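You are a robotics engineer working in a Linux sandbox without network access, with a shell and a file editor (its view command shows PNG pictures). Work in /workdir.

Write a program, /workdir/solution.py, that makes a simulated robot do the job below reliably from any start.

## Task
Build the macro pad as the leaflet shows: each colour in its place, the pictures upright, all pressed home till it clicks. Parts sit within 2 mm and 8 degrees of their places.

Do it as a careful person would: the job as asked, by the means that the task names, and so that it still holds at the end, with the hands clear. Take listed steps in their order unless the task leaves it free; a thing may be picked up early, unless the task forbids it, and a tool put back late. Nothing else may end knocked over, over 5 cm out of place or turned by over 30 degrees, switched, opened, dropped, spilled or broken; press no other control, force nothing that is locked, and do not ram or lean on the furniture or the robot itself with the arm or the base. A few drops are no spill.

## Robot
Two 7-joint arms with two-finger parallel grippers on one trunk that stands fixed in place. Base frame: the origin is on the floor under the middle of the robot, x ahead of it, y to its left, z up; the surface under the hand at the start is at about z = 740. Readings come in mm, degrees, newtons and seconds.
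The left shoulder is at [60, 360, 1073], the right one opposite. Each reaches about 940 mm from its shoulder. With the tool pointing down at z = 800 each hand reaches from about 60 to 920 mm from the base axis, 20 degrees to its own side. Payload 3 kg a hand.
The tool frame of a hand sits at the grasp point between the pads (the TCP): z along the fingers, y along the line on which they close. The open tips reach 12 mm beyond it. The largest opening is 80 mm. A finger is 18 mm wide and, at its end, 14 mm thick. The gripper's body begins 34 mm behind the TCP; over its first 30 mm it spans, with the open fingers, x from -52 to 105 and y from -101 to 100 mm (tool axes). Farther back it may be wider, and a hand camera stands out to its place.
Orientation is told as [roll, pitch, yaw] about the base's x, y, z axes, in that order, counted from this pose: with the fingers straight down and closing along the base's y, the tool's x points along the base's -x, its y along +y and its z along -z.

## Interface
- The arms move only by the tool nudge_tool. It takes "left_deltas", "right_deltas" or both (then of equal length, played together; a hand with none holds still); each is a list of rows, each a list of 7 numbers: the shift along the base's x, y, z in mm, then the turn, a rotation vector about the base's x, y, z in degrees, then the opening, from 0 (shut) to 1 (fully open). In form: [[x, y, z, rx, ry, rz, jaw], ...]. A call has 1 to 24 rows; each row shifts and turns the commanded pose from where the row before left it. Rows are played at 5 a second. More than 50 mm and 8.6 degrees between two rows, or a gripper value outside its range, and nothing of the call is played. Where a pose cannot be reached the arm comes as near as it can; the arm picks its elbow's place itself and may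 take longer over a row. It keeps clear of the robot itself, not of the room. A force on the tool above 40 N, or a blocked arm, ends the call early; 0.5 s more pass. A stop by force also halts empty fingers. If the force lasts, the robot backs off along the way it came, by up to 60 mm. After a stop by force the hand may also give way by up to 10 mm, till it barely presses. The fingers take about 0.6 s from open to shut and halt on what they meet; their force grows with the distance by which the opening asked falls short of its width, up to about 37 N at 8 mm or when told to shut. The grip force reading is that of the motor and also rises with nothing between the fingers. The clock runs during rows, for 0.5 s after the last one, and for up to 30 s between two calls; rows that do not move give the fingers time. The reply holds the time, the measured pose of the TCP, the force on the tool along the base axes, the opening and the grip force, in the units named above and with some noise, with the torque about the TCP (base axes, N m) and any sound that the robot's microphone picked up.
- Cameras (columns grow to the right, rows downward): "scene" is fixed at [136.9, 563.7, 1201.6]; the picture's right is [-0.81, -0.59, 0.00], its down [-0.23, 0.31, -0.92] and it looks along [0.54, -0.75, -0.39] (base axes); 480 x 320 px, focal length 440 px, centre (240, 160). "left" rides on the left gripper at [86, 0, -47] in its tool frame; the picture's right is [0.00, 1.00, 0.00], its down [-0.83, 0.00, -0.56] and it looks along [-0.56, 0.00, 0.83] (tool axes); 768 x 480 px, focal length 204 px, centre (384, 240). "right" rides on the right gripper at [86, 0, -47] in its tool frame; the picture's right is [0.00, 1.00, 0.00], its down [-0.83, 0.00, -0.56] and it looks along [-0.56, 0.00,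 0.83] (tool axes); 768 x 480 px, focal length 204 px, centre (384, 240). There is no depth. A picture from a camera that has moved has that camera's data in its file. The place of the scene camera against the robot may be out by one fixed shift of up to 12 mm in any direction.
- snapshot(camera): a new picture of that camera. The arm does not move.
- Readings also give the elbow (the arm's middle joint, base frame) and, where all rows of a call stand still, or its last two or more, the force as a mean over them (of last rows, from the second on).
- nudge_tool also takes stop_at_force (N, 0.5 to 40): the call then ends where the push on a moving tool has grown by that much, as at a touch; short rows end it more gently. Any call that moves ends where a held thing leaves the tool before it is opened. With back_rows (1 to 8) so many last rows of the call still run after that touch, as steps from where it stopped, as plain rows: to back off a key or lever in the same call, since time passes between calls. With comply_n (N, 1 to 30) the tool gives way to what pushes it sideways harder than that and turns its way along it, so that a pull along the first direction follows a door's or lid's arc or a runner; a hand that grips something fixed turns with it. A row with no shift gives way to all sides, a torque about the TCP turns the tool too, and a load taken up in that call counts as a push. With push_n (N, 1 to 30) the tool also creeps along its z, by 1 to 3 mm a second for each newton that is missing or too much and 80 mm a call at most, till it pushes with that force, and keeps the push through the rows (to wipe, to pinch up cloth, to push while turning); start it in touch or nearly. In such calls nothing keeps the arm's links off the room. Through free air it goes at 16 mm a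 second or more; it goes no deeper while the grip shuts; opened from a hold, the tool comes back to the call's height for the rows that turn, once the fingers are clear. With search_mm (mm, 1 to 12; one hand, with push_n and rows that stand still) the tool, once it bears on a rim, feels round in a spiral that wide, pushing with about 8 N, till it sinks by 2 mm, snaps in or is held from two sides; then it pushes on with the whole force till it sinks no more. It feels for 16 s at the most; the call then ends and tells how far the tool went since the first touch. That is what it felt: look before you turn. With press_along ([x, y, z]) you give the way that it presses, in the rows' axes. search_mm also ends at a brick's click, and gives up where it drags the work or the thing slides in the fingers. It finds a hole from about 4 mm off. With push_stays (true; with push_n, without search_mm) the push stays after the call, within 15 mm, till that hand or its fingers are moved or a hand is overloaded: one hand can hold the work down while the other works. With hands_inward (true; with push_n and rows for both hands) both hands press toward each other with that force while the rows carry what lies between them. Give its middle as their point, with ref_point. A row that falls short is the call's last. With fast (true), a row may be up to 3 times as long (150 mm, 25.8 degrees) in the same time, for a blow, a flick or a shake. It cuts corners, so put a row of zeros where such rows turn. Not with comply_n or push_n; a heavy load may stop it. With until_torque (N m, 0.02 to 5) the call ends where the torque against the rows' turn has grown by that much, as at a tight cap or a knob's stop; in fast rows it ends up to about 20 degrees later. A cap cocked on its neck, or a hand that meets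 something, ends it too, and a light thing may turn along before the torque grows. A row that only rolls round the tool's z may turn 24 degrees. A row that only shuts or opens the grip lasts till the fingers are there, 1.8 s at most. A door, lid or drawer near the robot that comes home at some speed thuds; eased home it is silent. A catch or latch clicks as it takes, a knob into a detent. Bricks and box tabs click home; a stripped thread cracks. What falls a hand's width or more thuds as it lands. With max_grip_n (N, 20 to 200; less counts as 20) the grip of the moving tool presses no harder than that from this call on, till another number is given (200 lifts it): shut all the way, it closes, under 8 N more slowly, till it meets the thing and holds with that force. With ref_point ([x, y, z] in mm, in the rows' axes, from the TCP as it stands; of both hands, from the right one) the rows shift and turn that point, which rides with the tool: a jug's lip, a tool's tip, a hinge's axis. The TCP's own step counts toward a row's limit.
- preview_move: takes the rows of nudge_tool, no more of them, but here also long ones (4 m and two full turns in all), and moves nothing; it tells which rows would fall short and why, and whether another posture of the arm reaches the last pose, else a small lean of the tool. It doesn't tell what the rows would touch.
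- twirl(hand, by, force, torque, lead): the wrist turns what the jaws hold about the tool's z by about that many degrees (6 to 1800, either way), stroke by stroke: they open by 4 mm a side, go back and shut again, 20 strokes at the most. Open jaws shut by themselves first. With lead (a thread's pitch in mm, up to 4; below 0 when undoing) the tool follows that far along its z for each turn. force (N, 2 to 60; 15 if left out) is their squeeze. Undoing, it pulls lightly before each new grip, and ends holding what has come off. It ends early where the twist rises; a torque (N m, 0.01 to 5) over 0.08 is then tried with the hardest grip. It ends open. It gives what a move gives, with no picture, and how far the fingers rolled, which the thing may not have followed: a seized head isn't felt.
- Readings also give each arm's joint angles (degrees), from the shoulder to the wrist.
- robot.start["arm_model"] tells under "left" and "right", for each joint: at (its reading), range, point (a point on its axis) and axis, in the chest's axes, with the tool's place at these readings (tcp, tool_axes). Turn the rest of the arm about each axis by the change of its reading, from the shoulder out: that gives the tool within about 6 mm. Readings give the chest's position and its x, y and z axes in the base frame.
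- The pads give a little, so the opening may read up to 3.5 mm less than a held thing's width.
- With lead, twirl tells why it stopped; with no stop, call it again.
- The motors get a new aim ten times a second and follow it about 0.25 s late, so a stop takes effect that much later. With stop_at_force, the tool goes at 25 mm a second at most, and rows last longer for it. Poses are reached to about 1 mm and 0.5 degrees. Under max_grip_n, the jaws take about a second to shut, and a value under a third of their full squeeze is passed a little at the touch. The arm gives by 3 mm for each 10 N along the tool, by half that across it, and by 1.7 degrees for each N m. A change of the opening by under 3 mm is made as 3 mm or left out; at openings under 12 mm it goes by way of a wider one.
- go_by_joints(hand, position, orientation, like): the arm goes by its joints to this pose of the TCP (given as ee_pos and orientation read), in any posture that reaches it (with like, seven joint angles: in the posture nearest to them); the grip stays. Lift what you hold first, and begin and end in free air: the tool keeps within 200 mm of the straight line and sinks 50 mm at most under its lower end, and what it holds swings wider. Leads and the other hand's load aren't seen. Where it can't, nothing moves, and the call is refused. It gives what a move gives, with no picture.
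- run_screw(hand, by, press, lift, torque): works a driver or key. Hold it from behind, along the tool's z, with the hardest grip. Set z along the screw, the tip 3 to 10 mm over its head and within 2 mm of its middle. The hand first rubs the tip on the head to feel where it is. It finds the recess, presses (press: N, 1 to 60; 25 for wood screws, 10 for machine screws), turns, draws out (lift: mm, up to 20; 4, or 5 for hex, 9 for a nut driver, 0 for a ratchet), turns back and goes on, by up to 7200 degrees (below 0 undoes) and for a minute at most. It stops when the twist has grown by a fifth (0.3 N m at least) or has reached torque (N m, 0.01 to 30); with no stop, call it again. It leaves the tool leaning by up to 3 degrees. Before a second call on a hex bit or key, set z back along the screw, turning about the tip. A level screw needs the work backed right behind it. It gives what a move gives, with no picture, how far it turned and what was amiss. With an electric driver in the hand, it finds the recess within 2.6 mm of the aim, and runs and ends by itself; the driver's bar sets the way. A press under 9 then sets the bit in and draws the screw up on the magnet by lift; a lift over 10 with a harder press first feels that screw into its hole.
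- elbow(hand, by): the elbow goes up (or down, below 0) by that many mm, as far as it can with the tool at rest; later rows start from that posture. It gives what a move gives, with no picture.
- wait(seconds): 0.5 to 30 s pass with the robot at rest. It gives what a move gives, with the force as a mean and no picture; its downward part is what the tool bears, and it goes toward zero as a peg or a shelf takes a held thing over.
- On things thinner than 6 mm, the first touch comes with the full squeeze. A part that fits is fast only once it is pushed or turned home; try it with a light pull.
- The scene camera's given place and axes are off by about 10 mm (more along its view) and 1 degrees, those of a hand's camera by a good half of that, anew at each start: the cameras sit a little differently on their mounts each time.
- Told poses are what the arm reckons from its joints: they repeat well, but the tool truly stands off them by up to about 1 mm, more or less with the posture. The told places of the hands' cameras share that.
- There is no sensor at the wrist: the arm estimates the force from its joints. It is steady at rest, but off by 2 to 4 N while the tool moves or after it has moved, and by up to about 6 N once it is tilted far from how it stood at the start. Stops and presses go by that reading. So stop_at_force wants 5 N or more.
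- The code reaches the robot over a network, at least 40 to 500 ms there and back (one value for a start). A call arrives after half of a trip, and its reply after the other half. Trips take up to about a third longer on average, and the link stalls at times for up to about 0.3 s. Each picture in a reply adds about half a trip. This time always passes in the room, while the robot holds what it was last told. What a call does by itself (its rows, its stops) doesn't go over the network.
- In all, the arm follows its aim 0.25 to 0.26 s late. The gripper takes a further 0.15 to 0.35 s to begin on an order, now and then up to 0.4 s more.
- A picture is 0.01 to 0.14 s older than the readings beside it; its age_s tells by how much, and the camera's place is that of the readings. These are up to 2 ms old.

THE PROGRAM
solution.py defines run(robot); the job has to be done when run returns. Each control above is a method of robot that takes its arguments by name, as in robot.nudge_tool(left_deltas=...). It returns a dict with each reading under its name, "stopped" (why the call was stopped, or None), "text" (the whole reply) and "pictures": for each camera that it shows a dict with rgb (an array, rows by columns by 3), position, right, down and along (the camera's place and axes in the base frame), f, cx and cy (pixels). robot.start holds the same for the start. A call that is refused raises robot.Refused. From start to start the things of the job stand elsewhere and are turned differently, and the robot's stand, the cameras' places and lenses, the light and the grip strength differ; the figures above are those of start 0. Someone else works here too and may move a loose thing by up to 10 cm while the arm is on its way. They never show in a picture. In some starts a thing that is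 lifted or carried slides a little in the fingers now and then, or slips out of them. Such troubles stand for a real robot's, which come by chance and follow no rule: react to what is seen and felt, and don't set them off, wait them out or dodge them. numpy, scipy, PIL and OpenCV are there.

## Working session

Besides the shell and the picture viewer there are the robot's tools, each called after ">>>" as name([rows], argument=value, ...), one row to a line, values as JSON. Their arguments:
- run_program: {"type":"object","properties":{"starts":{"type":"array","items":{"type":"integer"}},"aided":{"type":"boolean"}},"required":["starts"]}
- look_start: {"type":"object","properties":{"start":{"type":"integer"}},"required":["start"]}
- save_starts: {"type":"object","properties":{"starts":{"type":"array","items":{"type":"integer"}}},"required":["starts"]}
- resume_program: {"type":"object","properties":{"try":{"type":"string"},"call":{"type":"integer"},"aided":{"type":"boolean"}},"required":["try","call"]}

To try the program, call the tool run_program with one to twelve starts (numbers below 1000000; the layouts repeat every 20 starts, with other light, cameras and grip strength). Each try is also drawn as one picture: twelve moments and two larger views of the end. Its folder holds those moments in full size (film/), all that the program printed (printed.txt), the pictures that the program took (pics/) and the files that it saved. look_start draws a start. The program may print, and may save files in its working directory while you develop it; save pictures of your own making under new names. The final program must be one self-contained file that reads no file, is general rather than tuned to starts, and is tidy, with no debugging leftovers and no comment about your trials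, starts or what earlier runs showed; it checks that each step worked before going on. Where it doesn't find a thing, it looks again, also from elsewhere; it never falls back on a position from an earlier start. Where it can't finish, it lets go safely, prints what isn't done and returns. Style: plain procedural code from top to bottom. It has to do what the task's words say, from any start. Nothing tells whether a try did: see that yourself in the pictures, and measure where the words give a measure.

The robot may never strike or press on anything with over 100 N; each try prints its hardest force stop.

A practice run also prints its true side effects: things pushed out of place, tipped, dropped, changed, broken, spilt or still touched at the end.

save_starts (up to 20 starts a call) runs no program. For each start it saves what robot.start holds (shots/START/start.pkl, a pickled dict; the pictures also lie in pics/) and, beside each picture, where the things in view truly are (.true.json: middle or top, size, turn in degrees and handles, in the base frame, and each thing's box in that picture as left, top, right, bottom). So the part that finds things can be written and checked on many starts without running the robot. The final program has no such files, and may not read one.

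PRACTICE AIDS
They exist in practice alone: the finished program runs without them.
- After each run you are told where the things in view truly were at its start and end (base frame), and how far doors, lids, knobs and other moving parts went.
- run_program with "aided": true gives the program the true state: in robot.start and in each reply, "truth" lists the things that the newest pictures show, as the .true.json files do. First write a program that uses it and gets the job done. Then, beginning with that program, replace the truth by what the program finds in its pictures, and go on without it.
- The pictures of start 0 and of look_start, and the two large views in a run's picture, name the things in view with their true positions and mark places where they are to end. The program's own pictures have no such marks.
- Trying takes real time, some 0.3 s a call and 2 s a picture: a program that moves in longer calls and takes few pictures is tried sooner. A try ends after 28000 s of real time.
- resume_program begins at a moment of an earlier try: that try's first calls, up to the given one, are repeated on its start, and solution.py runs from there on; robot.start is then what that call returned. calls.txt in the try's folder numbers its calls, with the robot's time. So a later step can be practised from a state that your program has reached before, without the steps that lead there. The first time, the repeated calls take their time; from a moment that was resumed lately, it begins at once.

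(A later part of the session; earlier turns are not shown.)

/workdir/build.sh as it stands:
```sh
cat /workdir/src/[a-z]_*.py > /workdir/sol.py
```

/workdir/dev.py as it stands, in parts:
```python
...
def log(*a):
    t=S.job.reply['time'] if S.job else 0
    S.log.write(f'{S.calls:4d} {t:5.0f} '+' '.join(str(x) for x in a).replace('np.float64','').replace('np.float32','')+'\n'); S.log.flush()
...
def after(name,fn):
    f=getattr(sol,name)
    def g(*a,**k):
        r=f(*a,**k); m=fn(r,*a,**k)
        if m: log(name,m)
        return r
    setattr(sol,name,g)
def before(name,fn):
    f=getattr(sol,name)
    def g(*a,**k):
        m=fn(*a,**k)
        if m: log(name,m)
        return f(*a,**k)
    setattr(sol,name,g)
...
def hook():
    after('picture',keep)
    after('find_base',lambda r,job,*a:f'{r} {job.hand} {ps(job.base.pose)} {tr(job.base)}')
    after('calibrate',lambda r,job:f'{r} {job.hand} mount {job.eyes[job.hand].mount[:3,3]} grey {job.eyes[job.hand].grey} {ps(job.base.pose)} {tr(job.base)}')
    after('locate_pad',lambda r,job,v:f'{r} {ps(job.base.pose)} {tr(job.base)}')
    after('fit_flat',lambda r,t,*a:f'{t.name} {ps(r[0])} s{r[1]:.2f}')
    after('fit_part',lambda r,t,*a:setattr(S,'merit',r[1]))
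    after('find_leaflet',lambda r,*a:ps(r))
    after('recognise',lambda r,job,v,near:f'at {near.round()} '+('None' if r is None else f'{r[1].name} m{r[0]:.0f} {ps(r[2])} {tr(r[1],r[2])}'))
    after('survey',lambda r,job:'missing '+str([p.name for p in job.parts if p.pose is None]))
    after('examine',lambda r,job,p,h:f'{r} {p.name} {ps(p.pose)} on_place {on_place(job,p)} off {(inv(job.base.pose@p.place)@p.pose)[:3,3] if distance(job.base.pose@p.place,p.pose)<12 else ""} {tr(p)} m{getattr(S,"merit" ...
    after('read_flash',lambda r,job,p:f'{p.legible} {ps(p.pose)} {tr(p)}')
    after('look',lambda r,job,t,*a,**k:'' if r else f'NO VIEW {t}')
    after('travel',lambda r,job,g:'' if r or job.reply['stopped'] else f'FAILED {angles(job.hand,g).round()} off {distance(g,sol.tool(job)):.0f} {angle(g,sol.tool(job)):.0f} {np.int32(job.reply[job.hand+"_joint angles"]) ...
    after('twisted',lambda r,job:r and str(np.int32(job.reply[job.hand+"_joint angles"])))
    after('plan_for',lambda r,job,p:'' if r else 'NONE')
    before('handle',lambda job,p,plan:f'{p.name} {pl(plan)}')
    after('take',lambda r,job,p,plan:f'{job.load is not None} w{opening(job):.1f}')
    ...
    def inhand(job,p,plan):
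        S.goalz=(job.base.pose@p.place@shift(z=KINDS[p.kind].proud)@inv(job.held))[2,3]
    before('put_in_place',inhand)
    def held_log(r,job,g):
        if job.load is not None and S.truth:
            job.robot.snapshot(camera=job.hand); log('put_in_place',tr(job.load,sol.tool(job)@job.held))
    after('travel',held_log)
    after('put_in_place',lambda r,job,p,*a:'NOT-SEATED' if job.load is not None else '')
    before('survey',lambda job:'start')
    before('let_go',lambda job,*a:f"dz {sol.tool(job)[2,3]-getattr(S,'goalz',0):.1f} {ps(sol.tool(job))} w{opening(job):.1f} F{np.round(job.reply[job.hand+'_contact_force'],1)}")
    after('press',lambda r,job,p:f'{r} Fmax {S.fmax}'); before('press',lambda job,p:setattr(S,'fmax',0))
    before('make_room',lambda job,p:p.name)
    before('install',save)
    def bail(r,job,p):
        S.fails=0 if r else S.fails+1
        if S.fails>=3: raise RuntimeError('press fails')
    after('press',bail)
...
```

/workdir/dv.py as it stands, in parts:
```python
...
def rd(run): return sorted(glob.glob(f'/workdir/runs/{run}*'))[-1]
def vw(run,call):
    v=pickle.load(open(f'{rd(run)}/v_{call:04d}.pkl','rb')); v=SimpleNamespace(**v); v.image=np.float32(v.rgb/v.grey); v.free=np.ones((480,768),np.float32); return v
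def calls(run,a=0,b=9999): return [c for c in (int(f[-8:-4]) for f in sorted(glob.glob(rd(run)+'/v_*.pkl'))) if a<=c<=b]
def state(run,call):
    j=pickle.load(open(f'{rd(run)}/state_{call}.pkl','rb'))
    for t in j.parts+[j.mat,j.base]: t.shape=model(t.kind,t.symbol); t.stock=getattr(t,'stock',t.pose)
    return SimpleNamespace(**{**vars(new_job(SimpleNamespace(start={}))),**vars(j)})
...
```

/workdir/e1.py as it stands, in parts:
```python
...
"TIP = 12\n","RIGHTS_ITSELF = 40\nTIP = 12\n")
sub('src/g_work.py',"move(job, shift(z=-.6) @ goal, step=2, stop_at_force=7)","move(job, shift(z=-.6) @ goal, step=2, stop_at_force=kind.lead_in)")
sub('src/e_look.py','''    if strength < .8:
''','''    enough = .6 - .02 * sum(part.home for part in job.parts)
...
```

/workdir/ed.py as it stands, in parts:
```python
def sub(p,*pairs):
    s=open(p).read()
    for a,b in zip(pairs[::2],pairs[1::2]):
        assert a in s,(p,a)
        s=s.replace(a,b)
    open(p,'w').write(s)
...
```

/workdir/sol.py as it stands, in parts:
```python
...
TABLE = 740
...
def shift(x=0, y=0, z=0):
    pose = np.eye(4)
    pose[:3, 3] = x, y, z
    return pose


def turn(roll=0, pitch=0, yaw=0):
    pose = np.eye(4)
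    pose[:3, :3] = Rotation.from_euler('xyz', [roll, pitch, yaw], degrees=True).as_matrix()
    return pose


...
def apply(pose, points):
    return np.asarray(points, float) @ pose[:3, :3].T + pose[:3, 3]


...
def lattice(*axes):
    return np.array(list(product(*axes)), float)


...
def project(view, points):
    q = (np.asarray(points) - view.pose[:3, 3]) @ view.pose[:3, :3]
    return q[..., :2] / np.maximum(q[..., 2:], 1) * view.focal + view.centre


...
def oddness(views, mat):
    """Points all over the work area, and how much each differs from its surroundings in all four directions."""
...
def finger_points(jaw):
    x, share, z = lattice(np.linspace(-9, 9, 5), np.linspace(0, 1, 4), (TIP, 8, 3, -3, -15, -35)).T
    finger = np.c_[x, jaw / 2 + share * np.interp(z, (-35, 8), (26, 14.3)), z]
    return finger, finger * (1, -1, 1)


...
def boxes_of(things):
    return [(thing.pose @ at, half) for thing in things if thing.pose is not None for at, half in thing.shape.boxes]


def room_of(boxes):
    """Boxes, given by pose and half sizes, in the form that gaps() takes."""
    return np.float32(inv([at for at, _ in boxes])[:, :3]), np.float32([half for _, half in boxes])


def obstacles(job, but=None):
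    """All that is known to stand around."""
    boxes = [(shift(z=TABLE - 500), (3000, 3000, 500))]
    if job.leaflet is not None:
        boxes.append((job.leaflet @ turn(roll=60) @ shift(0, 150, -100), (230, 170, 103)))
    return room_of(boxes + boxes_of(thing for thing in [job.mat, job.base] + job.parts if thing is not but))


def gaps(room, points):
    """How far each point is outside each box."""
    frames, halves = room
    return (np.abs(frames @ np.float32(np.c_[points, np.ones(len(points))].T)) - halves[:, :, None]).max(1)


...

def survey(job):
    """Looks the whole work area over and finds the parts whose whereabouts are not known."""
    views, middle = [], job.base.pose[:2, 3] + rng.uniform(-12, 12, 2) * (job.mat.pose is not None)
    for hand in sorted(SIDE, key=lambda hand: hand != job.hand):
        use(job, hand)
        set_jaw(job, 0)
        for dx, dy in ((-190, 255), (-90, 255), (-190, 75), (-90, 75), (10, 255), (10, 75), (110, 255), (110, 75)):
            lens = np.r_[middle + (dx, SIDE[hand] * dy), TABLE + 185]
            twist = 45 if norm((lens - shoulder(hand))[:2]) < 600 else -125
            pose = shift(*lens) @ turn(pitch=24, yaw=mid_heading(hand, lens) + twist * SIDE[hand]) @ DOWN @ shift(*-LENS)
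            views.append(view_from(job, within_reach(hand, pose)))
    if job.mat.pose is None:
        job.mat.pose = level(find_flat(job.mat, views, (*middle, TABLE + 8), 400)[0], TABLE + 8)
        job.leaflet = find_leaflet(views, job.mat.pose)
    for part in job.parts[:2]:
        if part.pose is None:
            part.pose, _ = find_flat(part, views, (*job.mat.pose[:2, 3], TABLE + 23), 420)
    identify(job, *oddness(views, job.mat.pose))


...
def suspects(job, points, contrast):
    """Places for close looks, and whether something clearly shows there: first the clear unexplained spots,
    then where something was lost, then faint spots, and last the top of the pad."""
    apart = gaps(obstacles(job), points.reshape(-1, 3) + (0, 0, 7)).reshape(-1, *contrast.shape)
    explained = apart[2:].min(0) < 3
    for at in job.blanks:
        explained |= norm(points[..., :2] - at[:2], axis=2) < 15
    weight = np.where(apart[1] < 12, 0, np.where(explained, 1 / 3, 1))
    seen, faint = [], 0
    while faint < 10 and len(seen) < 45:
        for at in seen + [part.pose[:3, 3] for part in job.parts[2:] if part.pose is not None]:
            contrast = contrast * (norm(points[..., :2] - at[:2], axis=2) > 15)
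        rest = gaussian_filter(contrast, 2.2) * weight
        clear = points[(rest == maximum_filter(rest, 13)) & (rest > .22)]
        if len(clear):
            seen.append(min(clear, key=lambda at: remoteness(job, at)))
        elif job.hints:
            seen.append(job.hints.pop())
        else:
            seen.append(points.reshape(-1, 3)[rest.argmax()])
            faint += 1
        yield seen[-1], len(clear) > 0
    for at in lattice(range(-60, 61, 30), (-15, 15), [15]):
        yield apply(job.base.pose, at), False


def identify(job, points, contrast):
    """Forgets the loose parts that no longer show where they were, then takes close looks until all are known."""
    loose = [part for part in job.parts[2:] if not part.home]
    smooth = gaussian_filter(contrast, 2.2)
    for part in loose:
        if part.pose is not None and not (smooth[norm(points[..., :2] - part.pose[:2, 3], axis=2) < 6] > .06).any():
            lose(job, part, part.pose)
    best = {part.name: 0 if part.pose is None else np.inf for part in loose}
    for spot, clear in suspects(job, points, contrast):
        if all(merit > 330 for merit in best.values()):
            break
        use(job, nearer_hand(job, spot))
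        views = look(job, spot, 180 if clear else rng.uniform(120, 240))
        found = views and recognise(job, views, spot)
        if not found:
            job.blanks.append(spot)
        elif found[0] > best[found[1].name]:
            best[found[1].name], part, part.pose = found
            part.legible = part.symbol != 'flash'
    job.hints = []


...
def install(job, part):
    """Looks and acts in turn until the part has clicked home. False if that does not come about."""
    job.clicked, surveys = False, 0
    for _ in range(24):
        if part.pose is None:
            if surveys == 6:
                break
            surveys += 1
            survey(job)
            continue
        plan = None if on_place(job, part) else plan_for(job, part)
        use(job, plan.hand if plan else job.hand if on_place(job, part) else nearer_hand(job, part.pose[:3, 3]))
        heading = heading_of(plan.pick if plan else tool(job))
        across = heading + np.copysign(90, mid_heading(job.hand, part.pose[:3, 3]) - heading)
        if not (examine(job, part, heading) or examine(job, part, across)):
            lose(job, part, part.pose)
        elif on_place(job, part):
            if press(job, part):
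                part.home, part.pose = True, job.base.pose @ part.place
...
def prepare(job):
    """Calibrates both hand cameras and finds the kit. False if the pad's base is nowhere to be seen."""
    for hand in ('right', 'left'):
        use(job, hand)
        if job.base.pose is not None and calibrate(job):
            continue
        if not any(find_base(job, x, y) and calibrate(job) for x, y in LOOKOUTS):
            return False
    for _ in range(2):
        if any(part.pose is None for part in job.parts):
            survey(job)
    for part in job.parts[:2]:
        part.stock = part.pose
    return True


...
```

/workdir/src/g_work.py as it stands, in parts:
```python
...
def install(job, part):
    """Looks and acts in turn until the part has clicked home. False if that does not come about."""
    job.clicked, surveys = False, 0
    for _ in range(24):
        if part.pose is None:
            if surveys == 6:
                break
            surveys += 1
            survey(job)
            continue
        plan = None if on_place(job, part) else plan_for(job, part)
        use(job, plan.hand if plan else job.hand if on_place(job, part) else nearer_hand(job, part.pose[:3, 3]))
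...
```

View /tmp/a.png

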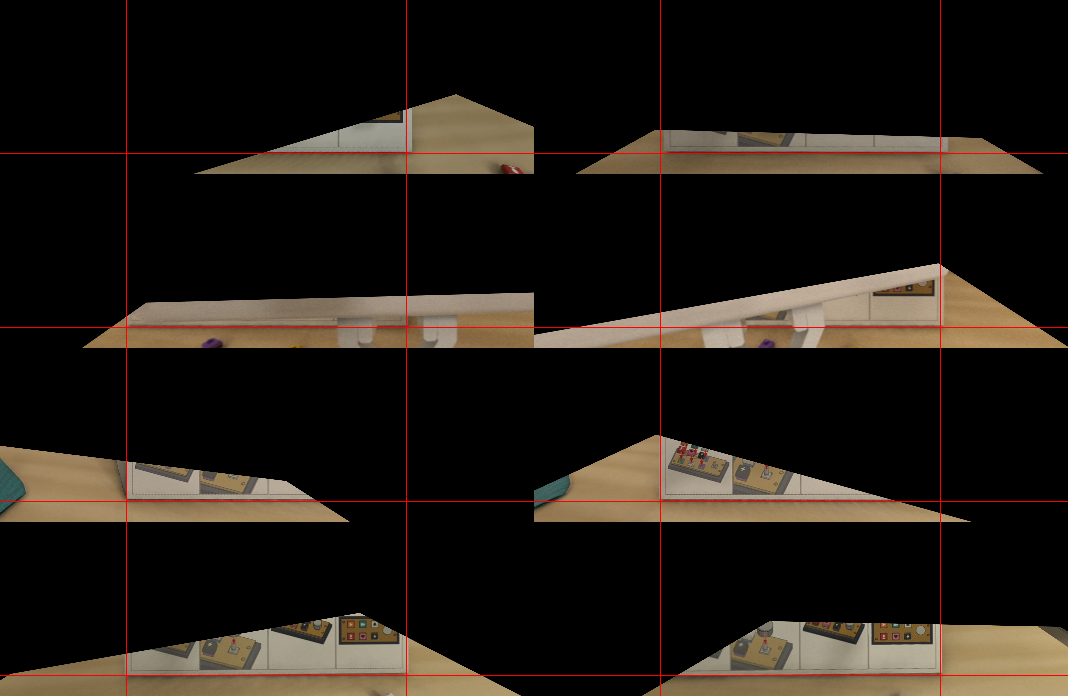

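>>> run_program(starts=[44,45,46], aided=true)

```text
start 44: the program ran to its end; ended at 1917 s after 1158 calls; force stops 0; side effects: none; picture: runs/035_start44/film.png
truly, at the start (base frame, mm): circuit board middle [553.0, 215.0, 775.0], turned -90.0 degrees; switch plate middle [651.0, 215.0, 761.0], turned -90.0 degrees; volume knob middle [706.0, 80.0, 756.0], turned 35.0 degrees; red switch middle [569.0, -240.0, 757.0], turned 169.0 degrees; orange play keycap middle [476.0, -112.0, 745.0], turned 136.0 degrees; yellow switch middle [739.0, -19.0, 748.0], turned 3.0 degrees; teal camera keycap middle [477.0, -203.0, 745.0], turned 88.0 degrees; blue switch middle [480.0, 181.0, 749.0], turned -157.0 degrees; white bell keycap middle [573.0, -121.0, 753.0], turned 56.0 degrees; green switch middle [710.0, -207.0, 757.0], turned 116.0 degrees; red microphone keycap middle [498.0, -20.0, 753.0], turned 166.0 degrees; white switch middle [512.0, -209.0, 757.0], turned -164.0 degrees; pink heart keycap middle [509.0, 52.0, 753.0], turned -100.0 degrees; purple switch middle [675.0, -15.0, 757.0], turned 75.0 degrees; black flash keycap middle [651.0, -220.0, 753.0], turned 169.0 degrees; macro pad base middle [580.0, 20.0, 760.0], turned -90.0 degrees
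truly, at the end (base frame, mm): circuit board middle [580.0, 20.0, 777.0], turned -90.0 degrees; switch plate middle [580.0, 20.0, 768.0], turned -90.0 degrees; volume knob middle [580.0, -26.0, 785.0], turned 32.0 degrees; orange play keycap middle [595.0, 66.0, 782.0], turned -90.0 degrees; yellow switch middle [595.0, 36.0, 772.0], turned 90.0 degrees; teal camera keycap middle [595.0, 36.0, 782.0], turned -90.0 degrees; white bell keycap middle [595.0, 6.0, 782.0], turned -90.0 degrees; red microphone keycap middle [565.0, 66.0, 782.0], turned -90.0 degrees; white switch middle [565.0, 36.0, 772.0], turned -180.0 degrees; pink heart keycap middle [565.0, 36.0, 782.0], turned -90.0 degrees; purple switch middle [565.0, 6.0, 772.0], turned 90.0 degrees; black flash keycap middle [565.0, 6.0, 782.0], turned -90.0 degrees; teal t-shirt middle [630.0, 770.0, 742.0], its own corners (two of the hem, then the upper outer ends) [[262.0, 1019.0, 742.0], [263.0, 521.0, 742.0], [812.0, 408.0, 741.0], [811.0, 1133.0, 741.0]], the middle of its top edge [943.0, 770.0, 742.0], 100% lying open; blue lead middle [770.0, -761.0, 743.0]; blue plug middle [874.0, -735.0, 747.0], turned -90.0 degrees; blue plug middle [874.0, -787.0, 747.0], turned -90.0 degrees
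The macro pad is built, with every part pressed home.

start 45: the program ran to its end; ended at 2181 s after 1166 calls; force stops 0; side effects: none; picture: runs/035_start45/film.png
truly, at the start (base frame, mm): circuit board middle [553.0, 215.0, 775.0], turned -90.0 degrees; switch plate middle [651.0, 215.0, 761.0], turned -90.0 degrees; volume knob middle [705.0, -16.0, 756.0], turned 124.0 degrees; red switch middle [479.0, -101.0, 749.0], turned 4.0 degrees; orange play keycap middle [512.0, 85.0, 753.0], turned 12.0 degrees; yellow switch middle [679.0, 108.0, 757.0], turned 135.0 degrees; teal camera keycap middle [478.0, 166.0, 745.0], turned 74.0 degrees; blue switch middle [513.0, 33.0, 757.0], turned -10.0 degrees; white bell keycap middle [552.0, -232.0, 753.0], turned 0.0 degrees; green switch middle [511.0, -62.0, 757.0], turned 92.0 degrees; red microphone keycap middle [550.0, -111.0, 753.0], turned 64.0 degrees; white switch middle [707.0, -227.0, 757.0], turned -155.0 degrees; pink heart keycap middle [744.0, -233.0, 745.0], turned 84.0 degrees; purple switch middle [755.0, -123.0, 748.0], turned 118.0 degrees; black flash keycap middle [589.0, -212.0, 753.0], turned 102.0 degrees; macro pad base middle [580.0, 20.0, 760.0], turned -90.0 degrees
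truly, at the end (base frame, mm): circuit board middle [579.0, 20.0, 777.0], turned -90.0 degrees; switch plate middle [579.0, 20.0, 768.0], turned -90.0 degrees; volume knob middle [579.0, -26.0, 785.0], turned 155.0 degrees; red switch middle [594.0, 66.0, 772.0], turned -180.0 degrees; orange play keycap middle [594.0, 66.0, 782.0], turned -90.0 degrees; yellow switch middle [594.0, 36.0, 772.0], turned 90.0 degrees; teal camera keycap middle [594.0, 36.0, 782.0], turned -89.0 degrees; blue switch middle [594.0, 6.0, 772.0], turned 0.0 degrees; white bell keycap middle [594.0, 6.0, 782.0], turned -89.0 degrees; green switch middle [564.0, 66.0, 772.0], turned 90.0 degrees; red microphone keycap middle [564.0, 66.0, 782.0], turned -88.0 degrees; white switch middle [564.0, 36.0, 772.0], turned 180.0 degrees; pink heart keycap middle [564.0, 36.0, 782.0], turned -89.0 degrees; purple switch middle [564.0, 6.0, 772.0], turned -90.0 degrees; black flash keycap middle [564.0, 6.0, 782.0], turned -90.0 degrees; teal t-shirt middle [630.0, 770.0, 742.0], its own corners (two of the hem, then the upper outer ends) [[262.0, 1019.0, 742.0], [263.0, 521.0, 742.0], [812.0, 408.0, 741.0], [811.0, 1133.0, 741.0]], the middle of its top edge [943.0, 770.0, 742.0], 100% lying open
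The macro pad is built, with every part pressed home.

start 46: the program ran to its end; ended at 1418 s after 837 calls; force stops 0; side effects: none; picture: runs/035_start46/film.png
truly, at the start (base frame, mm): circuit board middle [603.0, 165.0, 775.0], turned -90.0 degrees; switch plate middle [701.0, 165.0, 761.0], turned -90.0 degrees; volume knob middle [796.0, -53.0, 748.0], turned 143.0 degrees; red switch middle [804.0, -274.0, 749.0], turned -112.0 degrees; orange play keycap middle [664.0, -292.0, 753.0], turned 47.0 degrees; yellow switch middle [781.0, -120.0, 748.0], turned -79.0 degrees; teal camera keycap middle [552.0, -4.0, 753.0], turned -136.0 degrees; blue switch middle [566.0, -56.0, 757.0], turned -27.0 degrees; white bell keycap middle [559.0, -99.0, 753.0], turned 72.0 degrees; green switch middle [531.0, -146.0, 749.0], turned 24.0 degrees; red microphone keycap middle [528.0, 58.0, 745.0], turned -42.0 degrees; white switch middle [530.0, -247.0, 748.0], turned 149.0 degrees; pink heart keycap middle [580.0, -288.0, 753.0], turned -156.0 degrees; purple switch middle [717.0, -105.0, 757.0], turned -37.0 degrees; black flash keycap middle [649.0, 123.0, 753.0], turned 5.0 degrees; macro pad base middle [630.0, -30.0, 760.0], turned -90.0 degrees
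truly, at the end (base frame, mm): circuit board middle [629.0, -30.0, 777.0], turned -90.0 degrees; switch plate middle [630.0, -30.0, 768.0], turned -90.0 degrees; volume knob middle [629.0, -76.0, 785.0], turned -136.0 degrees; red switch middle [645.0, 16.0, 772.0], turned -90.0 degrees; orange play keycap middle [645.0, 16.0, 782.0], turned -90.0 degrees; yellow switch middle [645.0, -14.0, 772.0], turned 180.0 degrees; teal camera keycap middle [645.0, -14.0, 782.0], turned -90.0 degrees; blue switch middle [644.0, -44.0, 772.0], turned 0.0 degrees; white bell keycap middle [644.0, -44.0, 782.0], turned -90.0 degrees; green switch middle [615.0, 16.0, 772.0], turned 90.0 degrees; red microphone keycap middle [615.0, 16.0, 782.0], turned -90.0 degrees; white switch middle [615.0, -14.0, 772.0], turned -90.0 degrees; pink heart keycap middle [615.0, -14.0, 782.0], turned -89.0 degrees; purple switch middle [614.0, -44.0, 772.0], turned 0.0 degrees; black flash keycap middle [614.0, -44.0, 782.0], turned -90.0 degrees; teal t-shirt middle [680.0, 720.0, 742.0], its own corners (two of the hem, then the upper outer ends) [[312.0, 969.0, 742.0], [313.0, 471.0, 742.0], [862.0, 358.0, 741.0], [861.0, 1083.0, 741.0]], the middle of its top edge [993.0, 720.0, 742.0], 100% lying open
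The macro pad is built, with every part pressed home.
```

```bash
cd /workdir; for s in 44 45 46; do ./L 035_start$s; done
```

```text
035_start44  survey missing ['blue switch']@314 survey missing []@487
487 circuit boar: E L d2.3 w57.1 E+[0. 0.5 0.5] P11
521 switch plate: E L d3.3 w57.8 E+[-0.2 -0.4 1.3] P19
558 blue switch: Et74 L(0,-24) ASIDE48 w15.0 E L d2.6 w14.7 E+[0.2 0.3 1.2] P10
610 purple switc: E L d2.6 w14.7 STOP@628 E+[0.1 0.1 1.1] P11
644 yellow switc: Et140 R(0,6) ASIDE-27 w14.8 Et98 L(0,-24) ASIDE39 w15.0 Et31 L(0,31) d2.6 w14.7 E+[-0.2 0.4 1.5] P15
716 white switch: E L d2.6 s-4 w20.8 E+[0.2 -0.1 1.3] P9
749 red switch: E R d2.6 w14.7 STOP@768 E+[0.6 0.5 1.6] P12
784 green switch: E R d2.6 s-4 w20.8 E+[0.1 -0.2 1.3] P11
818 white bell k: E R d1.5 w17.4 E+[0. -0.2 1.8] P17
857 black flash : E flash True E R(0,6) ASIDE3 w17.4 STOP@899 E R d1.5 w17.4 STOP@921 E+[0.3 0.1 1.4] P15
938 teal camera : E R ASIDE0 w17.4 STOP@954 E R d1.5 w17.4 E+[-0.1 -0.2 1.4] P17
993 pink heart k: E R d1.5 s4 w24.3 E+[0.2 0. 1.3] P18
1029 orange play : E R ASIDE0 w23.2 E R d1.5 w17.4 E+[0.1 0.6 1.5] P18
1084 red micropho: E R d1.5 s4 w24.4 E+[0.6 -0.2 0.8] P19
1120 volume knob: E L d4 w21.8 E+[0.1 0. 2.7] P17 END cpu 274 real 1206@1158
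035_start45  survey missing []@205
205 circuit boar: E R d2.3 w57.0 STOP@220!!stopped in row 6 ( the held thing left the tool; the commanded pose is now the [-1.8  HELD[7.8 -79.1 27.1]t19 NOT-SEATED@221 survey missing []@259 Et19 L(-16,-10) d-2.6 s46 w11.1 E+[-0. 0.9 1.2] P12
290 switch plate: E L d3.3 w57.9 E+[0.3 -0.1 0.5] P21
328 blue switch: E L d2.6 w14.6 E+[0.4 -0. 0.6] P8
362 purple switc: Et98 R(0,-12) ASIDE48 w15.3 Et31 L(0,31) d2.6 w14.6 STOP@400 E+[-0. 0.1 1.1] P10
416 yellow switc: E L d2.6 w14.7 HELD[0.1 -1. -1.6]t5 E+[0.3 0.2 0.6] P9
450 white switch: E R d2.6 s-4 w20.9 E+[-0.1 -0. -0.3] P10
486 red switch: E R d2.6 w14.7 STOP@501!!stopped in row 4 ( the held thing left the tool; the commanded pose is now the [-1.4  survey missing []@545 Et31 R ASIDE0 w15.0 Et31 R(0,31) d2.6 w14.7 HELD[-0.6 0.2 -2.4]t2 E+[0.4 0.1 -0.5] P9
598 green switch: E R d2.6 s-4 w20.5 HELD[-0.5 0.3 -2.5]t14 E+[-0.2 0.1 -0.1] P8
634 white bell k: E R d0.7 w17.5 HELD[-0.8 -0.3 -2.1]t2 E+[-0.4 0.2 -0.4] P15
672 black flash : E flash True E R d0 w17.8 HELD[-1.1 -0.5 -3.4]t6 E+[-0.4 -0.1 -0.6] P15
725 teal camera : E R ASIDE0 w17.4 E R d0.7 w17.5 E+[0.5 0.4 -0.4] P14
781 pink heart k: E R ASIDE0 w17.4 STOP@792!!stopped in row 7 ( the held thing left the tool; the commanded pose is now the [-0.5  HELD[-37.4 27.7 54.]t23 survey missing []@866 Et24 R ASIDE-9 w23.6 STOP@878!!stopped in row 22 : the held thing left the tool; the commanded pose is now th [-0.8  survey missing []@919 Et180 L(0,-30) ASIDE39 w17.7 Et112 R(0,48) ASIDE-27 w17.7 E R d0 s4 w24.1 STOP@968!!stopped in row 4 ( the held thing left the tool; the commanded pose is now the [-0.6  STOP@970 survey missing []@1012 E L d0.7 s-4 w24.3 E+[0.2 0.1 0.8] P14
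1048 orange play : E L d0.7 w17.5 E+[-0.1 0.2 0.4] P16
1084 red micropho: E R d0 s-4 w24.1 E+[0. -0.2 -0.9] P13
1125 volume knob: E-FAIL@1129 E R d4 w22.1 E+[-0.3 -0.1 0.8] P15 END cpu 229 real 1285@1166
035_start46  survey missing []@137
137 circuit boar: E L d2.3 w57.1 E+[-0.6 0.3 0.7] P14
174 switch plate: E L d3.3 w57.9 E+[0. 0.5 0.2] P20
212 blue switch: E L d2.6 w14.7 STOP@230 E+[0.1 0.1 -0.] P9
247 purple switc: Et31 R(0,6) ASIDE-24 w15.0 HELD[-0.3 0.5 -1.7]t3 E R d2.6 w14.6 E+[0.3 -0.1 0.3] P11
302 yellow switc: Et98 R ASIDE0 w15.1 HELD[-0.1 0.4 -1.8]t99 Et98 L(0,-24) ASIDE42 w15.0 Et31 L(0,31) d2.6 w14.7 HELD[0.6 -0.7 -1.7]t1 E+[0.1 0.3 0.9] P10
374 white switch: Et31 L(0,30) ASIDE0 w14.6 E L d2.6 s-4 w20.5 E+[0.3 0.2 0.6] P9
425 red switch: E R d2.6 w14.6 HELD[-0.2 -0. -1.6]t1 E+[-0.4 -0.1 0.4] P10
460 green switch: E R(0,-18) ASIDE-18 w14.7 E R d2.6 s4 w20.9 E+[0.2 -0.3 0.6] P9
511 white bell k: E R d0.7 w17.4 STOP@531 E+[-0.2 0.5 0.5] P17
549 black flash : E flash True E R ASIDE0 w17.6 E R d0.7 w17.4 E+[0.1 -0. 0.3] P16
618 teal camera : E R d0.7 w17.4 E+[-0.5 0.2 0.8] P15
655 pink heart k: E R d0.7 s4 w24.2 E+[0.3 -0.2 0.3] P17
691 orange play : E R ASIDE0 w17.4 E R d0.7 w17.4 E+[0.2 0.3 0.4] P18
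746 red micropho: E R d0.7 s-4 w24.2 E+[0.1 -0.2 0.5] P15
783 volume knob: E R(0,-6) ASIDE-6 w22.1 STOP@797 E R d4 w21.7 E+[0.8 0.1 0.2] P15 END cpu 148 real 872@837
```

```bash
cd /workdir; V=2 ./L 035_start44 40 490 | grep -v fit_flat | cut -c1-110 | sed 's/recognise at//' | tr '\n' ';' | sed 's/ 751\.\]/]/g; s/| err[^;]*//g'; echo; grep -h "examine True blue" runs/035_start44/log.txt | head -1
```

```text
035_start44 ;45 calibrate True left mount [-4.7 4.4 -1.6] grey [150.2 142.8 127.8] [580.6 19.5 760.] h-90.0 t0 ;45 survey start;83 find_leaflet [790.9 11.9 740.] h-100.0 t0;87  [676. -17.] purple switch m610 [675.5 -15. 757.1] h75.5 t0 ;91  [736. -21.] yellow switch m466 [738.8 -20.1 748.] h2.6 t140 ;95  [768. -67.] None;99  [712. -207.] green switch m549 [710.4 -207.4 757.3] h116.5 t0 ;103  [654. -225.] black flash keycap m850 [651.3 -220.3 753.7] h-10.9 t0 ;107  [572. -239.] red switch m599 [569.4 -240.3 757.2] h79.3 t0 ;111  [520. -205.] white switch m679 [512.5 -209.3 757.2] h106.3 t0 ;115  [484. -203.] teal camera keycap m694 [476.9 -203.3 745.4] h88.2 t0 ;119  [478. -105.] orange play keycap m596 [476.5 -112.2 745.8] h136.4 t0 ;123  [504. -21.] red microphone keycap m776 [498.5 -20.3 753.6] h166.1 t0 ;128  [512. 51.] pink heart keycap m616 [509.3 51.3 753.6] h-100.9 t0 ;132  [482. 181.] None;136  [538. 267.] volume knob m261 [519.4 276.4 766.4] h-3.8 t124 ;140  [634. 281.] None;144  [636. 229.] None;148  [558. 169.] None;152  [630. 153.] None;156  [636. 199.] None;160  [636. 259.] None;164  [666. 281.] None;168  [668. 237.] volume knob m400 [673. 225. 767.3] h178.7 t81 ;172  [654. 169.] white switch m255 [650.3 167.8 758.5] h-171.6 t154 ;176  [672. 157.] None;180  [668. 193.] volume knob m312 [672. 196.4 762.6] h-177.3 t85 ;184  [706. 81.] volume knob m454 [706.4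 79.7 756.2] h-5.5 t0 ;188  [670. 259.] volume knob m278 [674. 268.1 767.5] h175.5 t85 ;192  [784. 17.] None;197  [576. -125.] white bell keycap m799 [573.4 -121.1 754.] h55.3 t0 ;202  [802. 117.] None;206  [808. 153.] None;210  [816. 203.] None;214  [770. 393.] None;218  [748. 407.] None;222  [812. 179.] None;226  [718. 425.] None;230  [700. 439.] None;236  [760. -119.] None;242  [632. 177.] None;246  [540. 289.] None;250  [778. -13.] None;254  [652. 149.] None;260  [764. -91.] None;266  [578. 157.] None;270  [796. 81.] None;274  [570. 281.] None;278  [566. 80. 775.] None;282  [596. 80. 775.] None;286  [566. 50. 775.] None;290  [596. 50. 775.] None;294  [566. 20. 775.] None;298  [596. 20. 775.] None;302  [566. -10. 775.] None;306  [596. -10. 775.] None;310  [566. -40. 775.] None;314  [596. -40. 775.] None;314 survey missing ['blue switch'];314 survey start;358  [654. 171.] white switch m285 [650.8 170.1 758.8] h-9.8 t149 ;362  [668. 193.] None;366  [624. 269.] None;370  [524. 287.] None;374  [538. 265.] None;378  [430. 233.] blue switch m310 [427.5 230.2 747.7] h-116.8 t74 ;382  [650. 281.] None;386  [670. 265.] None;390  [670. 237.] None;394  [784. 387.] None;398  [732. 417.] None;402  [804. 133.] None;406  [792. 63.] None;410  [772. -51.] None;414  [820. 219.] None;418  [562. 153.] None;424  [754. -147.] None;431  [798. 97.] None;435  [674. 173.] None;439  [512. 17.] None;443  [558. 291.] None;447  [544. 175.] None;451  [566. 80. 775.] None;455  [596. 80. 775.] None;459  [566. 50. 775.] None;463  [596. 50. 775.] None;467  [566. 20. 775.] None;471  [596. 20. 775.] None;475  [566. -10. 775.] None;479  [596. -10. 775.] None;483  [566. -40. 775.] None;487  [596. -40. 775.] None;487 survey missing [];487 install ==== circuit board (cpu 223, pics 227);
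 562   944 examine True blue switch [427.6 230.6 747.7] h-116.5 t74 on_place False off  | err [ 0.6  0.6 -0.3] yaw 154.0 tilt 74 m388
```

```bash
cd /workdir; python3 - <<'E'
from ed import *
sub('src/e_look.py','''    apart = gaps(obstacles(job), points.reshape(-1, 3) + (0, 0, 7)).reshape(-1, *contrast.shape)
    explained = apart[2:].min(0) < 3
    for at in job.blanks:
        explained |= norm(points[..., :2] - at[:2], axis=2) < 15
    weight = np.where(apart[1] < 12, 0, np.where(explained, 1 / 3, 1))
''','''    fixed, flats, leaflet = (gaps(room_of(boxes), points.reshape(-1, 3) + (0, 0, 7)).min(0).reshape(contrast.shape)
                             for boxes in (boxes_of([job.mat, job.base]), boxes_of(job.parts[:2]), leaflet_box(job)))
    explained = (fixed < 6) | (flats < 12) | (leaflet < 22)
    for at in job.blanks:
        explained |= norm(points[..., :2] - at[:2], axis=2) < 15
    weight = np.where((leaflet < 12) | (flats < 7), 0, np.where(explained, 1 / 3, 1))
''','''        if all(merit > 330 for merit in best.values()):
            break
''','''        if min(best.values(), default=np.inf) > (330 if clear else 0) or not (clear or thorough):
            break
''','def identify(job, points, contrast):','def identify(job, points, contrast, thorough):','def survey(job):','def survey(job, thorough):',
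'*oddness(views, job.mat.pose))','*oddness(views, job.mat.pose), thorough)')
sub('src/d_hand.py','''def obstacles(job, but=None):
    """All that is known to stand around."""
    boxes = [(shift(z=TABLE - 500), (3000, 3000, 500))]
    if job.leaflet is not None:
        boxes.append((job.leaflet @ turn(roll=60) @ shift(0, 150, -100), (230, 170, 103)))
    return room_of(boxes + boxes_of(thing for thing in [job.mat, job.base] + job.parts if thing is not but))
''','''def obstacles(job, but=None):
    """All that is known to stand around."""
    things = [thing for thing in [job.mat, job.base] + job.parts if thing is not but]
    return room_of([(shift(z=TABLE - 500), (3000, 3000, 500))] + leaflet_box(job) + boxes_of(things))
''','''def room_of(''','''def leaflet_box(job):
    return [] if job.leaflet is None else [(job.leaflet @ turn(roll=60) @ shift(0, 150, -100), (230, 170, 103))]


def room_of(''')
sub('src/g_work.py','''            if surveys == 6:
                break
            surveys += 1
            survey(job)
            continue
''','''            if surveys == 5:
                break
            survey(job, thorough=surveys > 0)
            surveys += 1
            continue
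        surveys = 0
''','''    for _ in range(2):
        if any(part.pose is None for part in job.parts):
            survey(job)
''','''    for thorough in (False, True):
        if any(part.pose is None for part in job.parts):
            survey(job, thorough)
''')
sub('dev.py',"after('survey',lambda r,job:","after('survey',lambda r,job,*a,**k:","before('survey',lambda job:'start')","before('survey',lambda job,*a,**k:'start')")
E
sh build.sh; cat > t22.py <<'E'
from dv import *
import sol,time,re
def go(run,k=0):
    L=open(rd(run)+'/log.txt').read()
    a=[int(x) for x in re.findall(r'(\d+) +\d+ survey start',L)][k]
    sts=sorted(int(f.split('_')[-1][:-4]) for f in glob.glob(rd(run)+'/state_*'))
    st=sts[0] if a<sts[0] else max(s for s in sts if s<=a)
    job=state(run,st); job.hints=[]; job.blanks=[]; job.hand='right'
    job.reply={'right_ee_pos':[600,-100,900],'right_orientation':[0,0,0]}
    cs=calls(run,a+1)[:16]; views=[vw(run,c) for c in cs]
    for v in views:
        for points in (*finger_points(0), lattice((-26, 26), (-105, 105), (-30, -50))):
            cv2.fillConvexPoly(v.free, cv2.convexHull(np.int32(project(v, apply(v.tool, points)))), 0)
        v.free = cv2.erode(v.free, np.ones((21, 21)))
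    pts,con=oddness(views,job.mat.pose)
    true={p.name:p.pose for p in job.parts[2:] if not p.home and p.pose is not None}
    for p in job.parts[2:]:
        if not p.home: p.pose=None
    o=run+': '
    for k,(at,clear) in enumerate(suspects(job,pts,con)):
        n=min(true,key=lambda n:norm(true[n][:2,3]-at[:2])); d=norm(true[n][:2,3]-at[:2])
        if d<18: next(p for p in job.parts if p.name==n).pose=true[n]
        o+=('+' if clear else f' f+{n} ') if d<18 else f'({at[0]:.0f},{at[1]:.0f})' if clear else 'f'
        if all(p.pose is not None for p in job.parts[2:]): o+='|' if '|' not in o else ''
        if k>24: break
    print(o)
    return np.uint8(np.clip(con/.6,0,1)*255)
ims=[go(*r) for r in (('035_start44',),('035_start45',),('035_start46',),('032_start41',),('032_start49',),('035_start45',2),('035_start45',4))]
cv2.imwrite('/tmp/a.png',np.hstack(ims))
E
python3 t22.py
```

```text
035_start44: ++++++++++++(482,181)(770,393)(748,407)(718,425)(700,439)fffffffff
035_start45: +++++++++++(516,59)++|(770,393)(714,427)(738,413)(754,403)(824,427)(694,441)ffffff
035_start46: +++++++++++++|(814,345)(832,335)(766,375)(790,361)(746,389)(292,-223)(270,103)ffffff
032_start41: +++(582,-23)++++++(746,-215)++(844,-71)+(816,-253)(864,395)(882,385)(832,415)(848,405)(796,439)(814,427)(336,91)(326,215)(306,205)(328,189)
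032_start49: ++++++(486,-138)+++++++|(770,344)(746,358)(714,378)(730,368)(696,390)fffffff
035_start45: ++++++++(552,175)(650,175)+|(556,197)(652,197)(558,257)(654,257)(772,391)(734,415)(752,403)(710,429)(824,427)(692,441)fffff
035_start45: +(534,-31)(514,-31)+(620,95)+(552,175)(650,175)(556,197)(652,197)(558,257)(654,257)(768,393)(720,423)(746,407)(824,425)(696,441)fffffffff
```

```bash
cd /workdir; sed -i 's/for _ in range(24):/for _ in range(40):/' src/g_work.py; sh build.sh; df -h /workdir | tail -1; du -sh runs; free -m | head -2
```

```text
/dev/vda        252G   11G   71G  13% /
8.6G	runs
               total        used        free      shared  buff/cache   available
Mem:            3984         352        3341          13         538        3632
```

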